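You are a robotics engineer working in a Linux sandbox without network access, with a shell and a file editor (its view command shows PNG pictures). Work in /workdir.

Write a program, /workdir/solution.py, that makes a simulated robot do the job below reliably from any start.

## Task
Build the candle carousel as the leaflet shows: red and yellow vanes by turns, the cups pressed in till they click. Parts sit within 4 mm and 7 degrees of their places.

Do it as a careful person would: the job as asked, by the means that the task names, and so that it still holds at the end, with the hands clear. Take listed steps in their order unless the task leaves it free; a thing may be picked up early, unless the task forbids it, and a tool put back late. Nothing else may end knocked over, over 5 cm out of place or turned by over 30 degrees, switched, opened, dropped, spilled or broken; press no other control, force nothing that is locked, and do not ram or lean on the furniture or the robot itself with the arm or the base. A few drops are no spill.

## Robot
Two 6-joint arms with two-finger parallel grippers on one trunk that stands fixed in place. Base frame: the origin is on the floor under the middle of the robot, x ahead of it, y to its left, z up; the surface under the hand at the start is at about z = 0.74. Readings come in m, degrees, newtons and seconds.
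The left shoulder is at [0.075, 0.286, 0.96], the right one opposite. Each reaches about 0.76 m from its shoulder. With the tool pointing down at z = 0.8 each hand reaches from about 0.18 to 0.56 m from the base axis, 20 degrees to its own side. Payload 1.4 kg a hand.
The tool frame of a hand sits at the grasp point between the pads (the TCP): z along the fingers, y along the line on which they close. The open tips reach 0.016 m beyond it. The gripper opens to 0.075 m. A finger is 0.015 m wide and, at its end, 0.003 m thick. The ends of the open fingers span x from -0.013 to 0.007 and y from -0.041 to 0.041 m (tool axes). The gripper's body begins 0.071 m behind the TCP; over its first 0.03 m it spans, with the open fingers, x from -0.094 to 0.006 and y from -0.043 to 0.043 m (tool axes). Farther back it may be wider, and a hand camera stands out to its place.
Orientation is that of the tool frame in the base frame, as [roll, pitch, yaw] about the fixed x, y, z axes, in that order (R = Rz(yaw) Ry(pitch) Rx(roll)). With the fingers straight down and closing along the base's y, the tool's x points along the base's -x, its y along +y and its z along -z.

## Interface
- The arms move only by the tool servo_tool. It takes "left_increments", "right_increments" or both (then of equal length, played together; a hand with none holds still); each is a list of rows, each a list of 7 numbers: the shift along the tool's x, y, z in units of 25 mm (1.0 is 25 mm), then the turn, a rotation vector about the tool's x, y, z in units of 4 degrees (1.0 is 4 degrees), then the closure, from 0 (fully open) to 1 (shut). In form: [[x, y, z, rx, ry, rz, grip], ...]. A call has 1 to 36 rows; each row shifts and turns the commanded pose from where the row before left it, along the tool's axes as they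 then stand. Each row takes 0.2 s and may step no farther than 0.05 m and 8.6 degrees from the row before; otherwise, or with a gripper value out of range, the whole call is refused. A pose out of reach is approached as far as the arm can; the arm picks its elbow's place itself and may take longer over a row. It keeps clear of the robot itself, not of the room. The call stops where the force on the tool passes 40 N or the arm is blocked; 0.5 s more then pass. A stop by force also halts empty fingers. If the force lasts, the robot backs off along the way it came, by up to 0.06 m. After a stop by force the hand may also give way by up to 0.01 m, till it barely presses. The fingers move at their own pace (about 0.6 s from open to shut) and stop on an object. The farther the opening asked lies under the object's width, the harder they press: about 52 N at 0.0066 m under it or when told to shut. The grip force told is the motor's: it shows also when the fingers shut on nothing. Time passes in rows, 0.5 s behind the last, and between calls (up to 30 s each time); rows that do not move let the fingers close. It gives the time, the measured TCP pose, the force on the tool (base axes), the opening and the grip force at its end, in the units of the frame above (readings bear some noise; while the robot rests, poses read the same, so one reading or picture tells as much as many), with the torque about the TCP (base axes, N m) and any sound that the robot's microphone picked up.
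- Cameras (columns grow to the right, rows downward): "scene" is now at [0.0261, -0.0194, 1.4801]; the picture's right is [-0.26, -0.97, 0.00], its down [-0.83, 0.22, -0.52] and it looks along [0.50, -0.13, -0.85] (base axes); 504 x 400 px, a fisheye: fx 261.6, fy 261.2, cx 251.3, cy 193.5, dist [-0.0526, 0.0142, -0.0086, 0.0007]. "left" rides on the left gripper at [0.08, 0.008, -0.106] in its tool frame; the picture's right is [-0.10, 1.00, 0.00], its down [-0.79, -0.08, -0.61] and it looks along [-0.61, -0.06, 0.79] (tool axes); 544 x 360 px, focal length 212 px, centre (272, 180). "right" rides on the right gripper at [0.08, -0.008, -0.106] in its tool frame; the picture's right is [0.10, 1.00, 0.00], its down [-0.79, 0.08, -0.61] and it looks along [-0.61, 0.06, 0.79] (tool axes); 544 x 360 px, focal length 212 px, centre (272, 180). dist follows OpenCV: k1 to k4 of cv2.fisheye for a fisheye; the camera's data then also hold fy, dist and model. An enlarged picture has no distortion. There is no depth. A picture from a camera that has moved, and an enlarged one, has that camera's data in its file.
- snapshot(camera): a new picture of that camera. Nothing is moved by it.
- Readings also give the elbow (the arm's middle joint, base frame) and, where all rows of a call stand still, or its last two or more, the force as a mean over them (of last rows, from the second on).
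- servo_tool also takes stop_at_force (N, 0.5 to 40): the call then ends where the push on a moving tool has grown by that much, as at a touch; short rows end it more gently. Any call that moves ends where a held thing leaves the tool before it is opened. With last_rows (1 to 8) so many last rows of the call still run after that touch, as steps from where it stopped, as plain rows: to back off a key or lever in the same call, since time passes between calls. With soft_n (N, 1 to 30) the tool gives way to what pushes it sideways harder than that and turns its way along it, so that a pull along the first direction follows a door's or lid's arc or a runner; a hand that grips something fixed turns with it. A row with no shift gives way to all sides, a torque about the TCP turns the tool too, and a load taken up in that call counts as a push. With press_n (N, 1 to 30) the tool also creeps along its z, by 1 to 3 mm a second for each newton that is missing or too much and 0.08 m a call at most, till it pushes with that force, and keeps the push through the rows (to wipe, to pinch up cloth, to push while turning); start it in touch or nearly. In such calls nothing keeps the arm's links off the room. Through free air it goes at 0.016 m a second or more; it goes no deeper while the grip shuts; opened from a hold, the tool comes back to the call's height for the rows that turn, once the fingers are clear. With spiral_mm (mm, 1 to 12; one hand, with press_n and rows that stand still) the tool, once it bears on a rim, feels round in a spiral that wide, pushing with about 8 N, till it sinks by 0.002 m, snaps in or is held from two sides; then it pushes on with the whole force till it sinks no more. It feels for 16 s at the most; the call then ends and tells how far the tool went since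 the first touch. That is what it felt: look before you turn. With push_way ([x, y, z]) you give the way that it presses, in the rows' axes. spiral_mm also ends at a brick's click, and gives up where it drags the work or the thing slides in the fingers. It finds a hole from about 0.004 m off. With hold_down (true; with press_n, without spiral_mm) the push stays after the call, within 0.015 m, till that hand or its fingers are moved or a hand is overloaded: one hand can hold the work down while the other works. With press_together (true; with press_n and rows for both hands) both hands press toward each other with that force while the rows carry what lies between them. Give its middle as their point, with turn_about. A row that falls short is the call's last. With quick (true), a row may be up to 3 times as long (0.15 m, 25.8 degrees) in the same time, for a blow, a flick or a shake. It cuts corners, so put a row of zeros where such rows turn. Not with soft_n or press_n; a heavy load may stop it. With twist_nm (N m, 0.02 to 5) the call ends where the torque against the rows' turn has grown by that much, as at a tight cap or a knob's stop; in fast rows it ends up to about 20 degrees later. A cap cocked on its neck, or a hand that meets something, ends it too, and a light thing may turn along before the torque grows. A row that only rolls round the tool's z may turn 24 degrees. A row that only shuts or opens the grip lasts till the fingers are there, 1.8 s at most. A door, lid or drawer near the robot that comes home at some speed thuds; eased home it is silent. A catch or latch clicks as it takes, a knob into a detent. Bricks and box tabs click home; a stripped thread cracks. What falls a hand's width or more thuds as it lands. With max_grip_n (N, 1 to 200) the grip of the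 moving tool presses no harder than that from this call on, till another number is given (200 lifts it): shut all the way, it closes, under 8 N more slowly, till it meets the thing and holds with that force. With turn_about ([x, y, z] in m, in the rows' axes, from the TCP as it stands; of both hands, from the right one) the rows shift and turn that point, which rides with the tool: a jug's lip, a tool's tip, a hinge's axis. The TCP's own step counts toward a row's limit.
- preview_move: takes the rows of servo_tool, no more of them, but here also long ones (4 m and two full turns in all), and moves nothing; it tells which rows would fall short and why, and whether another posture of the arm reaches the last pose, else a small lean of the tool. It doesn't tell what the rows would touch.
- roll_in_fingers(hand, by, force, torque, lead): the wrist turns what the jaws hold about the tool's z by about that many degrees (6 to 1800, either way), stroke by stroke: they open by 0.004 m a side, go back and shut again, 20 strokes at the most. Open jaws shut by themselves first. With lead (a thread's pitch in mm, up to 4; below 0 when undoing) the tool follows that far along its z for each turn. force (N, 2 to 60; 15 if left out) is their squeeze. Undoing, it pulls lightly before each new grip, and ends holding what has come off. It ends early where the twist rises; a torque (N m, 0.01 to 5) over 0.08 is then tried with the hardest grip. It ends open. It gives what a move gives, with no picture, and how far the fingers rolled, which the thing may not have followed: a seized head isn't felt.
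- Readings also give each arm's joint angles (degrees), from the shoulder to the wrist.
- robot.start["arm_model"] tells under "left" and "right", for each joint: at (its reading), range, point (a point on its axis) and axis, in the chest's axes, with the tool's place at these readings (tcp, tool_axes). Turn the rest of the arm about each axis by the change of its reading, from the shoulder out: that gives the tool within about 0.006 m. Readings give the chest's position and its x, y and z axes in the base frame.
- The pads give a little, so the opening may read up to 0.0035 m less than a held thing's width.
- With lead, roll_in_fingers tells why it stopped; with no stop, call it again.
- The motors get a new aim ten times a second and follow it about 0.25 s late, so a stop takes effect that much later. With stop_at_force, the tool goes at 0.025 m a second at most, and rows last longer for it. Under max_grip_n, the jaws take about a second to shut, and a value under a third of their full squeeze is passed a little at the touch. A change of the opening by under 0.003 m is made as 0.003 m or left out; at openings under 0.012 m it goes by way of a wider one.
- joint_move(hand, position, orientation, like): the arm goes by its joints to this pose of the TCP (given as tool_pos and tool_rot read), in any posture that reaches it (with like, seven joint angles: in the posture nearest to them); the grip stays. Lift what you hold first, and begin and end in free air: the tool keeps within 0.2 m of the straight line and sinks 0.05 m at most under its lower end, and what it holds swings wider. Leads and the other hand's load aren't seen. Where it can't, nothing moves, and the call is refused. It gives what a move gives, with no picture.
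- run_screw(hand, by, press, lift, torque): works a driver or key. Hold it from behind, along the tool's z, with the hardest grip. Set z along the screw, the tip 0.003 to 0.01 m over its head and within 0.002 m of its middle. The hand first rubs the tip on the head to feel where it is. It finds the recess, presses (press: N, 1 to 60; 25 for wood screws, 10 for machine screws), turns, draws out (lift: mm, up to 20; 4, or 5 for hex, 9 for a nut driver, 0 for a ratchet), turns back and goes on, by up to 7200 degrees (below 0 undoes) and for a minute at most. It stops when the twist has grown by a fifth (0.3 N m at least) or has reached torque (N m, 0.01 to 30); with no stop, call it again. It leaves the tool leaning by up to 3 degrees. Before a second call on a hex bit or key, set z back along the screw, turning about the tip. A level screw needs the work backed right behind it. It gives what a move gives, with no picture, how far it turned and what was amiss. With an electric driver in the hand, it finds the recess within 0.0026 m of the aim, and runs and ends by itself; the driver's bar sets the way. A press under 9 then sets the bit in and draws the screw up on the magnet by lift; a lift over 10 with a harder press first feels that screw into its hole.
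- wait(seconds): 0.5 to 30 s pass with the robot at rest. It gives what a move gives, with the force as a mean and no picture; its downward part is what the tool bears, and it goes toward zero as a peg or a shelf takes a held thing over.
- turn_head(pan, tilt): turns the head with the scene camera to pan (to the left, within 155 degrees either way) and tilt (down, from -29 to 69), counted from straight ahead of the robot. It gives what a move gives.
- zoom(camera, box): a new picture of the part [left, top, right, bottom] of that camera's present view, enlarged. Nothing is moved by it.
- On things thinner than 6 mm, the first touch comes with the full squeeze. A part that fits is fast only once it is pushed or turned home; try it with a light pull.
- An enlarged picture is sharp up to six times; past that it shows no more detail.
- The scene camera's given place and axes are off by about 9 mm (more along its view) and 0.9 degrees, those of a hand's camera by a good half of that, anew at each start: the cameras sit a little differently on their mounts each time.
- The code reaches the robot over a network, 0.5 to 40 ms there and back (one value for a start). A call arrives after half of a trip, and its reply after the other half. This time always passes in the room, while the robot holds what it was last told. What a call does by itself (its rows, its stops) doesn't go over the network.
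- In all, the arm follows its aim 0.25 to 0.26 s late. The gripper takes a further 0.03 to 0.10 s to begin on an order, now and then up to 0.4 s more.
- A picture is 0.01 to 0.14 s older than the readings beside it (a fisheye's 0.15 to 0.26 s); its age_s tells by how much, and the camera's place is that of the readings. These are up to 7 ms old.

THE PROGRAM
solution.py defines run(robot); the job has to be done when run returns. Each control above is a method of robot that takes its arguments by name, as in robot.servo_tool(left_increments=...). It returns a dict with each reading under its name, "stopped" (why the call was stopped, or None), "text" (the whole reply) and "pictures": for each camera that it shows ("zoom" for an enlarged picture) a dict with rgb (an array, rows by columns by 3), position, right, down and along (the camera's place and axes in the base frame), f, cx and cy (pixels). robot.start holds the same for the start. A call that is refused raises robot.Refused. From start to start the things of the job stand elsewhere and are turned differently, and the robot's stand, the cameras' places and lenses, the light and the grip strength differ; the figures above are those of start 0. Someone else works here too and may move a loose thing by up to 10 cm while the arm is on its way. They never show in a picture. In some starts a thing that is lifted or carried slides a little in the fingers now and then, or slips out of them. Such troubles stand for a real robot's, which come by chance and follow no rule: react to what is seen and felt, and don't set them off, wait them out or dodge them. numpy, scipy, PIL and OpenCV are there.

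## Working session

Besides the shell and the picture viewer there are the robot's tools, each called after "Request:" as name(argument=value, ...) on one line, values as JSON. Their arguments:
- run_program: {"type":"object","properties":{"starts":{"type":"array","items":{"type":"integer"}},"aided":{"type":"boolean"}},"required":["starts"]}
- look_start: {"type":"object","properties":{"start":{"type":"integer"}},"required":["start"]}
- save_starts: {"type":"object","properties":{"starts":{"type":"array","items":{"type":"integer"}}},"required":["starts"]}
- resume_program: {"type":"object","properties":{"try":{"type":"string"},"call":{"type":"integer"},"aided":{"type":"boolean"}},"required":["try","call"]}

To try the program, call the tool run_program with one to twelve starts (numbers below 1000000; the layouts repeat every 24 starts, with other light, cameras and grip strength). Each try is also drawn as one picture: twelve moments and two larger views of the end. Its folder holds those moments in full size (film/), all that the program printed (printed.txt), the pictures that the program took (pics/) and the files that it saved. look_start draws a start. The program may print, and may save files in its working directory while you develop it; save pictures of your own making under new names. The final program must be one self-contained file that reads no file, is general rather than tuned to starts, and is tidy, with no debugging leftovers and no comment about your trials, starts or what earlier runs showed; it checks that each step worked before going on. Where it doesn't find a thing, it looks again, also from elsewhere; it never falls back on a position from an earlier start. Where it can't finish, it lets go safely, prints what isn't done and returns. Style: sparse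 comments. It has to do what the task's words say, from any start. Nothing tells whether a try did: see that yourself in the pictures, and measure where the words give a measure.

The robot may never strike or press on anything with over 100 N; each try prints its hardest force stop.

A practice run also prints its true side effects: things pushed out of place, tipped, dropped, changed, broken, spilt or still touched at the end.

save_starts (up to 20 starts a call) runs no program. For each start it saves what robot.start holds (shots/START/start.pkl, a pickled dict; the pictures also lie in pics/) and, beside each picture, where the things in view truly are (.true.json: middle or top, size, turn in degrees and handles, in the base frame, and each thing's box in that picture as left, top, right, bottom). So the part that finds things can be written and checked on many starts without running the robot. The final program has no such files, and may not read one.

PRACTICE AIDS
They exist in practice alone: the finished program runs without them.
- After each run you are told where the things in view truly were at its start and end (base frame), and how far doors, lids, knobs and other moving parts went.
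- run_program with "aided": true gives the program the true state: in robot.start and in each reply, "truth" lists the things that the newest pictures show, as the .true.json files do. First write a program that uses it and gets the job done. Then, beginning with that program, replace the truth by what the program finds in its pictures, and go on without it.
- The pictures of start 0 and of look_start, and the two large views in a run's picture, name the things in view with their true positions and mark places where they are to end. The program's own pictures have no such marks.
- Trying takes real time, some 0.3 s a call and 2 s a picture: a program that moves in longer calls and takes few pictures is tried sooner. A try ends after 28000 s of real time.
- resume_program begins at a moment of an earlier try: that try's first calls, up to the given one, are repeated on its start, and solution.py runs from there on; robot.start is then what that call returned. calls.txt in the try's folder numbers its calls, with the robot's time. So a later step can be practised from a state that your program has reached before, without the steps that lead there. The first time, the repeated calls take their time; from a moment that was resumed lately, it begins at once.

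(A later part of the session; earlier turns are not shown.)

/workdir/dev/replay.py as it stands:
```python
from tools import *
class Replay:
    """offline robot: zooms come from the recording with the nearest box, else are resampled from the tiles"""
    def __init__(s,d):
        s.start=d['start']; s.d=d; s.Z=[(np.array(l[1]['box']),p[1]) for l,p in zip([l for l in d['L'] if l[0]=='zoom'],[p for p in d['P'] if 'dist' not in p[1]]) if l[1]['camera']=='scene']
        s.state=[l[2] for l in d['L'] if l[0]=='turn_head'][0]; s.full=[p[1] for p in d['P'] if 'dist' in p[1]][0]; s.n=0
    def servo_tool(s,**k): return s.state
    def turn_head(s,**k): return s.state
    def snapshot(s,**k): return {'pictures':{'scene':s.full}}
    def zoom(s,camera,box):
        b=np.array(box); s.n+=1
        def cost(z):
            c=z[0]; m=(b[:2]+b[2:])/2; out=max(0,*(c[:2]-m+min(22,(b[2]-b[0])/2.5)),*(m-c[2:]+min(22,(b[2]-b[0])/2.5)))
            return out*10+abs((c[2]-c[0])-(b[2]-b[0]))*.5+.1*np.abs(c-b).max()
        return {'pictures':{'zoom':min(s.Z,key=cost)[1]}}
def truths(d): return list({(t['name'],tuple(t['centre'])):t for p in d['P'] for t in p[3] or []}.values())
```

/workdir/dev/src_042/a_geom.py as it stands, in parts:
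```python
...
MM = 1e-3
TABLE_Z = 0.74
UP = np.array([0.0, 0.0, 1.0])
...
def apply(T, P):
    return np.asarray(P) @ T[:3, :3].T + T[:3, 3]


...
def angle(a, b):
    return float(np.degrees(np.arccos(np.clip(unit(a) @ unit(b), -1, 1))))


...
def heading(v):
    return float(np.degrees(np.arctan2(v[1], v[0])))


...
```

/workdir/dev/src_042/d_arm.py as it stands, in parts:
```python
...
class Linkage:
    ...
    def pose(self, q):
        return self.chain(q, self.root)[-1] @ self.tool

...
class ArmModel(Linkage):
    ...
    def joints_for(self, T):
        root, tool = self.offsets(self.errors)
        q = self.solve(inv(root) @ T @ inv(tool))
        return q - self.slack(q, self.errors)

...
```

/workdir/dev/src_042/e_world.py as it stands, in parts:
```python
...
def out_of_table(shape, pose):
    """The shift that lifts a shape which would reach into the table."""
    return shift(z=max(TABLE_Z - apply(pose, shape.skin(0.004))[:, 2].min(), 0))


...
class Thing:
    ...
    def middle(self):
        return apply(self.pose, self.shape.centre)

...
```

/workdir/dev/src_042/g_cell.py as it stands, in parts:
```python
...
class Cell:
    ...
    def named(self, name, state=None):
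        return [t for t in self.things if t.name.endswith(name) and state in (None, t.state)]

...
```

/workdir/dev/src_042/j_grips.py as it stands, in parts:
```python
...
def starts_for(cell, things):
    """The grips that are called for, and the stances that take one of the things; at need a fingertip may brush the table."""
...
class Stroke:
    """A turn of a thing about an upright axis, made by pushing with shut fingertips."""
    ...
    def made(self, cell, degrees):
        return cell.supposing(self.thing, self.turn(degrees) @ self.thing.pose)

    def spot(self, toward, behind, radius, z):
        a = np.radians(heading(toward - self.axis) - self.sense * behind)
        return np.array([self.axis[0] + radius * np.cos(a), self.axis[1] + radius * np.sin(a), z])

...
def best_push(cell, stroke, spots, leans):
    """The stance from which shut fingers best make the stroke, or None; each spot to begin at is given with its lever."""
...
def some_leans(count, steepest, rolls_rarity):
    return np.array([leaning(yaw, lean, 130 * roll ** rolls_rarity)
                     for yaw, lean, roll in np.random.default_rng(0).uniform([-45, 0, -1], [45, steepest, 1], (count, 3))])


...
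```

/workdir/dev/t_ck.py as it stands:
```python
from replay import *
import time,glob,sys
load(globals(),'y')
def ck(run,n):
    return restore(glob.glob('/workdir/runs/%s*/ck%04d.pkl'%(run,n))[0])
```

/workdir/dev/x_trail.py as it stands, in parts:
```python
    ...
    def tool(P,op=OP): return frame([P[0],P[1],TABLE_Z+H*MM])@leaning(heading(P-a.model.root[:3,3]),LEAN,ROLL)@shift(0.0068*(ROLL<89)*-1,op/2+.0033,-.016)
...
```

View /tmp/m.png

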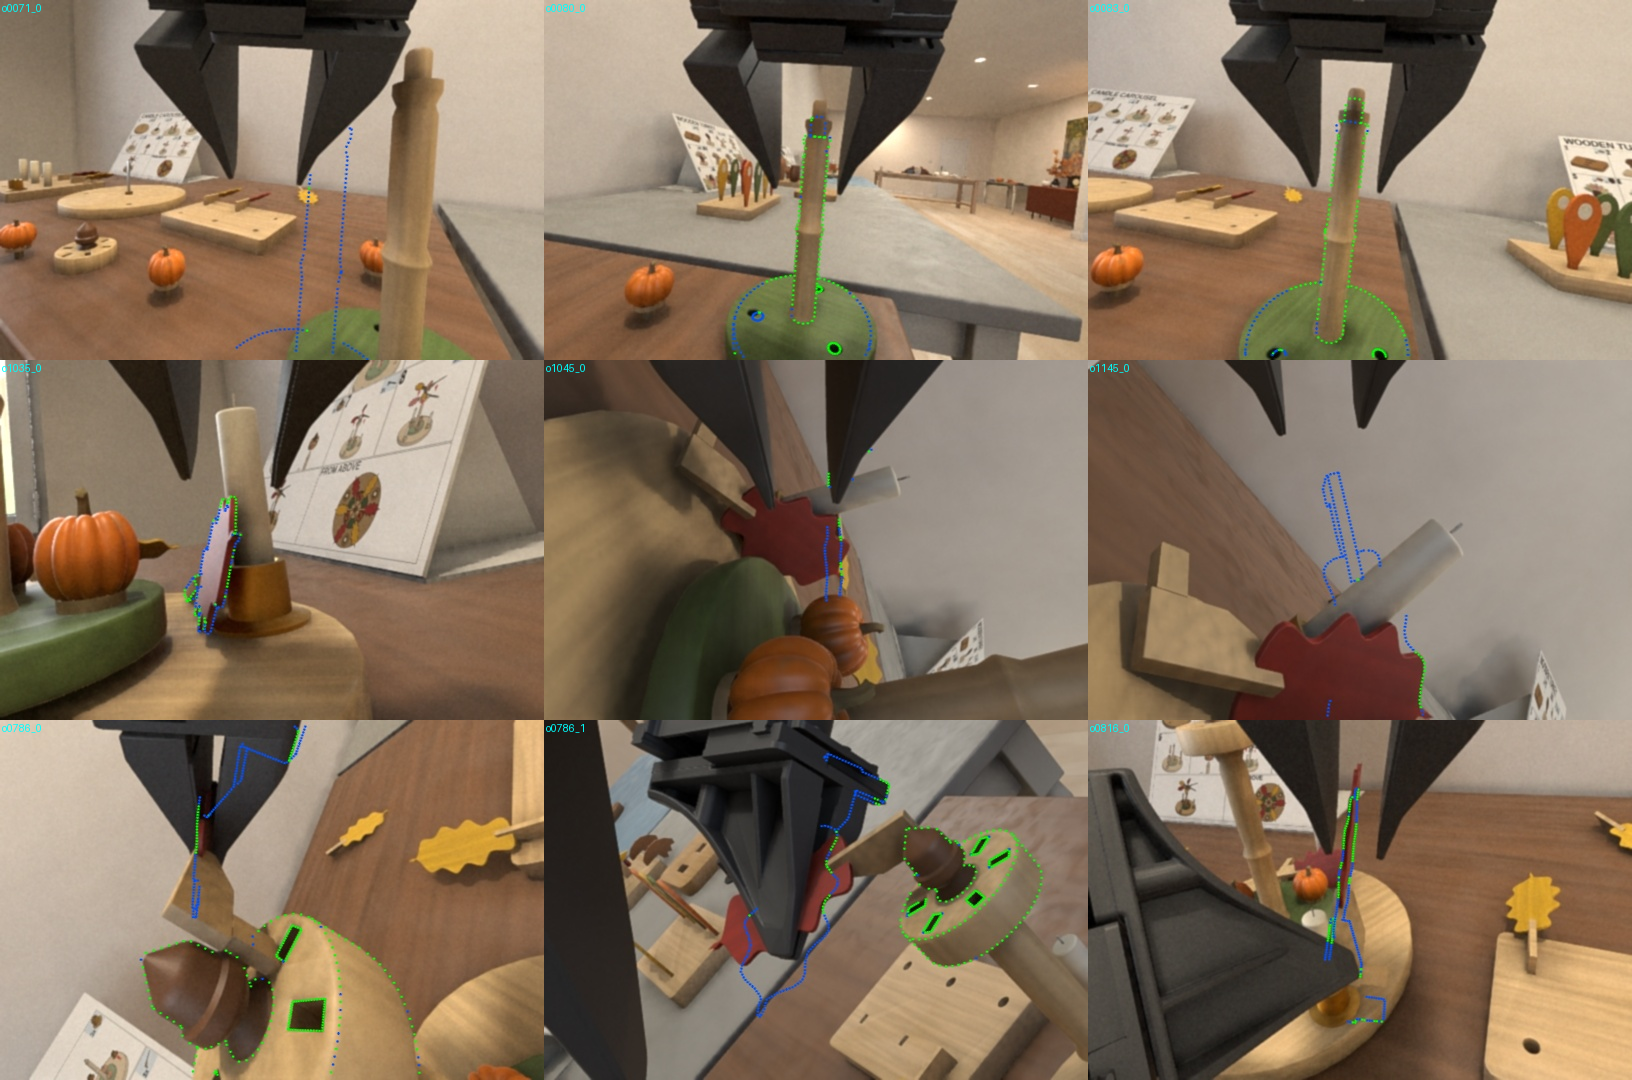

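```bash
cd /workdir && sed -n 368,400p runs/042_start91/log.txt | cut -c1-230; sed -n 115,128p runs/042_start91/log.txt | cut -c1-230;  sed -n 145,152p runs/042_start91/log.txt | cut -c1-230; sed -n 166,172p runs/042_start91/log.txt | cut -c1-230; sed -n 444,456p runs/042_start91/log.txt | cut -c1-230
```

```text
762 1191/2494 ROUTE red vane 1.17 loose right 0.82 [53.1 -2.2 28.5]  right 0.35 0 lean 64.10 63.87
764 1199/2509 closer red vane 0.50 [0.6 -3.2 2.2 0.2 -2.1 0.8]
772 1216/2526 at grasp [-0.57 0.03 -0.05 -0.48 -0.05 0.31]
773 1217/2529 closed red vane 2.00 1.50
774 1222/2538 drawn 12.39 1.50 [1.00 -0.60 0.50]
775 1227/2546 drawn 22.29 1.50 [-0.1 0.3 1.1]
777 1229/2550 bears [0.00 -0.30 -0.20]
779 1229/2554 observe ['red vane'] [0.51] 5 0 [0.32 0.70] [207.0 248.0] [-7.9 -4.8 6.1 -1.2 2.4 0.3] cam [-1.5 -0.6 0.3 -0.3 -0.0 -0.4]
780 1230/2556 CHECKPOINT 780 
780 1230/2556 ROUTE red vane 0.27 held right 0.00 [60.1 1.4 24.8]  right 0.27 0 lean 65.97 66.22
782 1235/2567 over 0.78 1.56 27.03 0.59
786 1242/2592 observe ['hub', 'red vane'] [0.76 0.14] 15 52 [0.76 0.16 0.81 0.14] [204.0 158.0 256.0 186.0] [6.5 -3.1 12.2 -1.2 -0.3 0.1] [-29.1 -47.9 26.7 15.5 17.8 55.2] cam [3.2 -0.8 4.4 -1.1 -0.4 0.3]
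786 1242/2592 misfit 59.09 40.13 60.57
786 1242/2592 TROUBLE the red vane doesn't show where it should
788 1242/2600 observe ['red vane'] [0.12] 15 52 [0.07 0.22] [63.0 54.0] [32.1 -60.1 21.5 6.4 31.3 48.0] cam [-0.17 0.69 -0.12 0.14 -0.00 0.16]
790 1251/2612 TEXT servo_tool heard: thud
795 1256/2626 carousel [0.77 0.67 0.01 0.65 0.69 0.00 0.71 0.67 0.72 0.80 0.62 0.87] [0.54 -0.00] [0.2, -43.6, -145.2]
795 1256/2626 seated? red vane 0.06 178
795 1256/2626 seated? red vane 0.01 169
795 1256/2626 seated? red vane 0.08 185
795 1256/2626 seated? red vane 0.11 190
795 1256/2626 seated? red vane 0.12 180
795 1256/2626 seated? red vane 0.08 192
797 1265/2646 CHECKPOINT 797 
797 1265/2648 ROUTE red vane 2.23 loose left 0.79 [-1.5 -0.0 33.5] meet right 0.28 0 lean 42.41 59.89
799 1271/2655 closer red vane 0.77 [-2.3 4.7 3.2 1.1 -0.3 0.3]
805 1279/2664 at grasp [0.8 0.1 1.5 -0.3 -0.7 0.6]
806 1281/2667 closed red vane 4.40 4.80
811 1286/2678 observe ['red vane'] [0.58] 0 0 [0.73 0.27] [130.0 37.0] [-1.3 -1.4 2.3 0.4 -0.3 -0.0] cam [-0.12 0.81 0.45 0.31 -0.05 0.17]
812 1287/2680 CHECKPOINT 812 
812 1287/2681 ROUTE red vane 1.45 held left 0.00 [0.4 -0.1 31.2] meet right 0.28 0 lean 43.43 59.89
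816 1306/2722 observe ['red vane'] [0.33] 0 0 [0.28 0.44] [218.0 138.0] [-4.0 2.9 3.6 -0.7 -0.3 -0.4] cam [-3.3 2.4 2.8 -0.2 -0.3 0.1]
816 1306/2722 TROUBLE the red vane isn't where it should be in the fingers
279 425/876 misfit 1.18 23.79 0.44
283 434/892 over 0.56 0.94 16.38 0.39
285 434/898 observe ['turntable', 'pumpkin'] [0.30 0.51] 0 0 [0.53 0.70 0.10 0.15] [197.0 222.0 194.0 92.0] [0.7 1.2 1.2 0.3 -0.2 0.3] [0.3 -0.6 -0.5 1.9 -0.1 -0.2] cam [-2.6 0.1 2.6 -0.1 -0.2 0.1]
285 434/898 misfit 0.86 14.37 1.70
288 442/913 over 0.48 0.20 13.70 0.42
289 443/916 enter 0.36 10.86 0.59 F [-0.80 -0.40 0.50]
290 444/918 enter 1.12 9.43 0.70 F [0.00 -0.60 1.00]
291 446/921 enter 0.67 6.09 1.00 F [-0.80 0.30 0.90]
292 447/924 down 0.46 1.57 0.30 F [-3.0 1.0 0.9]
293 448/927 bear 3 0.47 -1.89 0.27 F [1.4 0.2 4.1]
296 449/937 observe ['turntable', 'pumpkin'] [0.29 0.47] 0 0 [0.46 0.62 0.09 0.16] [208.0 191.0 166.0 70.0] [0.6 1.9 -0.3 -0.0 -0.3 0.4] [0.2 -0.8 0.5 -1.4 0.1 0.2] cam [-0.3 2.1 -0.9 -0.3 -0.1 0.2]
296 449/937 misfit 3.20 0.74 1.35
296 449/937 TROUBLE the turntable doesn't show where it should
302 459/960 observe ['pumpkin'] [0.69] 0 0 [0.71 0.79] [220.0 51.0] [-0.3 0.8 -0.2 1.3 0.5 -0.0] cam [0.05 0.26 0.16 0.07 -0.04 0.05]
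347 530/1125 enter 0.84 7.83 0.52 F [-0.30 -0.40 0.20]
348 531/1127 enter 0.47 4.72 0.41 F [-0.30 -0.40 0.80]
349 532/1130 down 0.22 -0.21 0.41 F [-0.50 0.70 0.70]
350 533/1132 bear 3 0.50 -1.00 0.26 F [0.0 -1.2 2.7]
352 533/1140 observe ['turntable', 'pumpkin'] [0.27 0.47] 0 0 [0.45 0.66 0.07 0.21] [187.0 163.0 140.0 91.0] [-0.7 1.1 -0.8 -0.3 -0.9 -0.3] [-0.7 0.8 -0.1 1.0 0.6 -0.1] cam [-1.2 0.8 -0.5 -0.2 0.0 0.2]
352 533/1140 misfit 0.51 -0.06 1.79
352 533/1140 TROUBLE the turntable doesn't show where it should
358 544/1163 observe ['pumpkin'] [0.70] 0 0 [0.76 0.54] [223.0 12.0] [0.33 -0.29 -0.22 0.76 0.43 -0.01] cam [-0.09 0.13 -0.06 0.03 0.03 0.03]
380 583/1263 rubbed 5.45 3.20 1.29 F [-0.90 0.20 -0.30]
381 585/1267 down 2.18 0.99 0.50 F [-1.6 1.9 1.9]
382 586/1270 bear 3 3.24 0.44 0.89 F [0.3 -0.4 1.8]
384 586/1276 observe ['turntable', 'pumpkin'] [0.26 0.41] 0 0 [0.46 0.64 0.05 0.05] [186.0 191.0 153.0 105.0] [0.2 -0.4 -0.6 -1.3 0.1 2.9] [0.2 0.2 -0.5 2.8 -0.2 -0.3] cam [-4.3 -1.1 2.5 0.5 -0.2 -0.1]
384 586/1276 misfit 2.78 1.53 4.69
384 586/1276 TROUBLE the turntable doesn't show where it should
388 592/1295 observe ['pumpkin'] [0.67] 0 0 [0.69 0.84] [220.0 44.0] [-0.2 -1.0 -0.5 1.0 0.4 -0.1] cam [0.05 0.34 0.10 0.08 -0.03 0.06]
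901 1463/3059 ROUTE red vane 1.59 held left 0.00 [8.3 -0.5 36.1] meet right 0.44 0 lean 29.53 69.02
905 1474/3083 observe ['red vane'] [0.52] 12 0 [0.61 0.49] [144.0 145.0] [1.0 7.8 15.2 -0.5 -1.0 -0.2] cam [-3.8 -2.4 2.5 0.1 0.1 0.5]
915 1490/3112 at grasp [3.0 -0.2 1.9 -0.0 -0.6 -0.4]
916 1491/3114 closed red vane 0.00 1.50
916 1491/3114 TROUBLE the fingers missed the red vane
926 1500/3140 observe ['red vane'] [0.42] 12 0 [0.32 0.56] [114.0 131.0] [-4.2 -3.9 -6.6 -0.6 -0.5 -3.3] cam [-0.2 0.8 -1.8 0.5 -0.1 -0.2]
932 1510/3169 carousel [0.75 0.67 0.01 0.64 0.70 0.00 0.76 0.68 0.72 0.78 0.62 0.84 0.78] [0.54 -0.00] [0.2, -44.6, -145.3]
932 1510/3169 seated? red vane 0.09 186
932 1510/3169 seated? red vane 0.14 178
934 1520/3191 CHECKPOINT 934 
934 1520/3192 ROUTE red vane 1.65 held left 0.00 [7.5 5.2 27.8] meet right 0.44 0 lean 30.19 68.99
938 1529/3212 observe ['red vane'] [0.40] 0 0 [0.46 0.31] [228.0 111.0] [0.3 0.2 2.9 1.5 0.5 1.6] cam [-1.5 3.8 3.5 -0.0 0.1 0.7]
943 1538/3227 at grasp [0.04 0.00 0.38 0.24 0.68 -0.17]
```

```bash
cd /workdir/dev && cat > t_edge2.py <<'EOF'
from t_ck import *
import replay
for run,n in (('042_start91',1369),('031_start67',1069)):
  c=ck(run,n)
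  th=c.named('yellow vane','loose')[0]; a=c.arms[1]; th.pose=out_of_table(th.shape,th.pose)@th.pose
  print(th.middle()*1000,heading(th.pose[:,0]),a.model.errors)
  pivot=apply(th.pose,np.array([3,0,8])*MM)
  for deg in (-50,-60,-70,-80,-90,-100):
    st=Stroke(th,pivot,deg)
    with st.made(c,deg):
        g,S=starts_for(c,[th]); S.sort(key=lambda s:s.cost); print(deg,len(S),[(round(s.cost,2),np.round(a.model.joints_for(s.tool))) for s in S[:1]])
  for X in (92,98,104,108):
   for h in (8,10,12):
    for behind in (10,14,18,22):
        end=apply(th.pose,np.array([X,0,27])*MM); st=Stroke(th,pivot,-80)
        s=best_push(c,st,[(th,st.spot(end,behind,np.hypot(*(end-pivot)[:2]),TABLE_Z+h*MM))],some_leans(700,68,1))
        if s: print(X,h,behind,s and (round(s.cost,2),s.target[1],np.round(a.model.joints_for(s.tool)),round(angle(s.tool[:3,2],-UP))))
EOF
OMP_NUM_THREADS=1 python3 t_edge2.py
```

```text
[ 813.5 -327.5  747.6] -140.9521569035098 [-0.3  1.6 -4.8  6.8  0.6  8.2  4.0 18.2 -3.3 -0.2 -1.3 -1.1 -2.3  5.1 -0.8 -0.7 -0.4 -0.1  1.2  0.2  0.5]
-50 2 [(np.float64(4.18), array([  -8.0,   93.0,  -58.0, -108.0,   25.0,  -72.0]))]
-60 5 [(np.float64(3.0), array([  -6.0,   87.0,  -48.0, -106.0,   43.0,  102.0]))]
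-70 2 [(np.float64(3.8), array([  -3.0,   85.0,  -44.0, -109.0,   36.0,   97.0]))]
-80 3 [(np.float64(3.69), array([   1.0,   84.0,  -41.0, -115.0,   23.0,   90.0]))]
-90 3 [(np.float64(3.77), array([   4.0,   87.0,  -46.0, -114.0,   11.0,   85.0]))]
-100 0 []
98 10 18 (np.float64(2.82), np.int64(-5), array([  -8.0,   86.0,  -50.0, -102.0,   -3.0,  -75.0]), 62)
98 12 18 (np.float64(2.4), np.int64(-5), array([  -8.0,   85.0,  -50.0, -102.0,   -3.0,  -75.0]), 62)
98 12 22 (np.float64(2.53), np.int64(-8), array([  -4.0,   86.0,  -47.0, -108.0,  -21.0,  -97.0]), 65)
104 10 14 (np.float64(2.48), np.int64(-7), array([  -8.0,   82.0,  -42.0, -107.0,   -3.0,  -75.0]), 62)
104 10 18 (np.float64(2.22), np.int64(-9), array([  -6.0,   83.0,  -47.0, -100.0,   13.0,   92.0]), 58)
[ 816.0 -350.0  747.5] -142.0261997914581 [-0.8  2.6 -2.6  5.2 -0.1  6.6 10.4 -0.2  9.6 -0.4 -0.2 -0.3 -2.0 -1.2  3.0  0.3 -0.1 -0.1  0.3 -0.2  0.2]
-50 2 [(np.float64(3.4), array([  -9.0,   90.0,  -51.0, -113.0,   25.0,  -72.0]))]
-60 1 [(np.float64(5.23), array([ -7.0,  92.0, -59.0, -93.0,  47.0, 109.0]))]
-70 2 [(np.float64(3.84), array([  -4.0,   85.0,  -43.0, -109.0,   36.0,   99.0]))]
-80 3 [(np.float64(3.74), array([   0.0,   84.0,  -40.0, -115.0,   23.0,   92.0]))]
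-90 4 [(np.float64(3.77), array([   4.0,   86.0,  -45.0, -114.0,   11.0,   86.0]))]
-100 3 [(np.float64(5.02), array([   5.0,   92.0,  -59.0, -103.0,   10.0,   85.0]))]
92 12 22 (np.float64(3.05), np.int64(-7), array([  -8.0,   87.0,  -54.0, -101.0,   -4.0,  -75.0]), 62)
98 10 18 (np.float64(2.66), np.int64(-5), array([  -8.0,   83.0,  -46.0, -106.0,   -4.0,  -75.0]), 62)
98 10 22 (np.float64(2.99), np.int64(-9), array([  -9.0,   86.0,  -52.0, -102.0,   -4.0,  -75.0]), 62)
98 12 18 (np.float64(2.23), np.int64(-5), array([  -8.0,   83.0,  -45.0, -106.0,   -4.0,  -75.0]), 62)
98 12 22 (np.float64(2.22), np.int64(-9), array([  -9.0,   86.0,  -51.0, -102.0,   -4.0,  -75.0]), 62)
104 10 14 (np.float64(2.51), np.int64(-6), array([  -9.0,   80.0,  -39.0, -109.0,   -4.0,  -75.0]), 62)
104 10 18 (np.float64(2.13), np.int64(-8), array([-10.0,  84.0, -48.0, -95.0,  27.0, 105.0]), 58)
104 10 22 (np.float64(2.08), np.int64(-13), array([ -7.0,  84.0, -48.0, -98.0,  13.0,  93.0]), 58)
104 12 14 (np.float64(2.64), np.int64(-5), array([-12.0,  84.0, -49.0, -97.0,  33.0,  74.0]), 63)
```

```bash
cd /workdir && ls && ls dev && wc -l src/*.py && grep -n "SLEWS\|def best_slew\|def best_push" -n src/*.py
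```

```text
dev
pics
runs
shots
solution.py
src
start0
a_.py
basic.py
build.py
calib.py
campose.pkl
close.py
e1.py
e2.py
e_tmp.py
ed.py
fake.py
fit_base.py
fit_boards.py
fit_close.py
fit_finger.py
fit_finger2.py
fit_k.py
fit_kin.py
fit_lathes.py
fit_vane.py
fit_vane0.py
fit_vane2.py
hdr.py
kin.py
lg.sh
mont.py
par.txt
picrobot.py
plot.py
rec.py
replay.py
resume.txt
show.py
skip.txt
src_023
src_026
src_028
src_031
src_038
src_042
stats.py
steps.txt
t1.py
t_bad.py
t_block.py
t_calls.py
t_ck.py
t_col.py
t_dbg.py
t_edge.py
t_edge2.py
t_fake.py
t_far.py
t_farv.py
t_fetch.py
t_fetch2.py
t_find.py
t_fits.py
t_fs.py
t_hub.py
t_lag.py
t_lag2.py
t_lag3.py
t_lead.py
t_lift.py
t_lint.py
t_list.py
t_look.py
t_map.py
t_obs.py
t_obs2.py
t_path.py
t_plan.py
t_q3.py
t_reach.py
t_rest.py
t_review.py
t_route.py
t_sag.py
t_seq.py
t_slew.py
t_slew2.py
t_stat.py
t_take.py
t_takes.py
t_tint.py
t_why.py
tools.py
vane_par.pkl
view_balls.py
view_hand.py
world.py
x_cal.py
x_close.py
x_drag.py
x_draw.py
x_fetch.py
x_main.py
x_one.py
x_prev.py
x_sing.py
x_slew.py
x_step.py
x_survey.py
x_trail.py
   304 src/a_geom.py
   128 src/b_parts.py
   219 src/c_fit.py
   131 src/d_arm.py
   167 src/e_world.py
   292 src/f_motion.py
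   119 src/g_cell.py
   399 src/h_find.py
   237 src/i_look.py
   454 src/j_grips.py
   299 src/k_moves.py
   153 src/l_job.py
  2902 total
src/j_grips.py:14:SLEWS = [((8, 0, 20), (80, 0, 27), (10, 14, 18), 1, 0.0), ((85, 0, 27), (3, 0, 8), (10, 14), 1, 0.3),
src/j_grips.py:280:def best_push(cell, stroke, spots, leans):
src/j_grips.py:322:def best_slew(cell, thing):
src/j_grips.py:329:    for way, degrees in itertools.product(SLEWS, (50, 80, 110, 140)):
```

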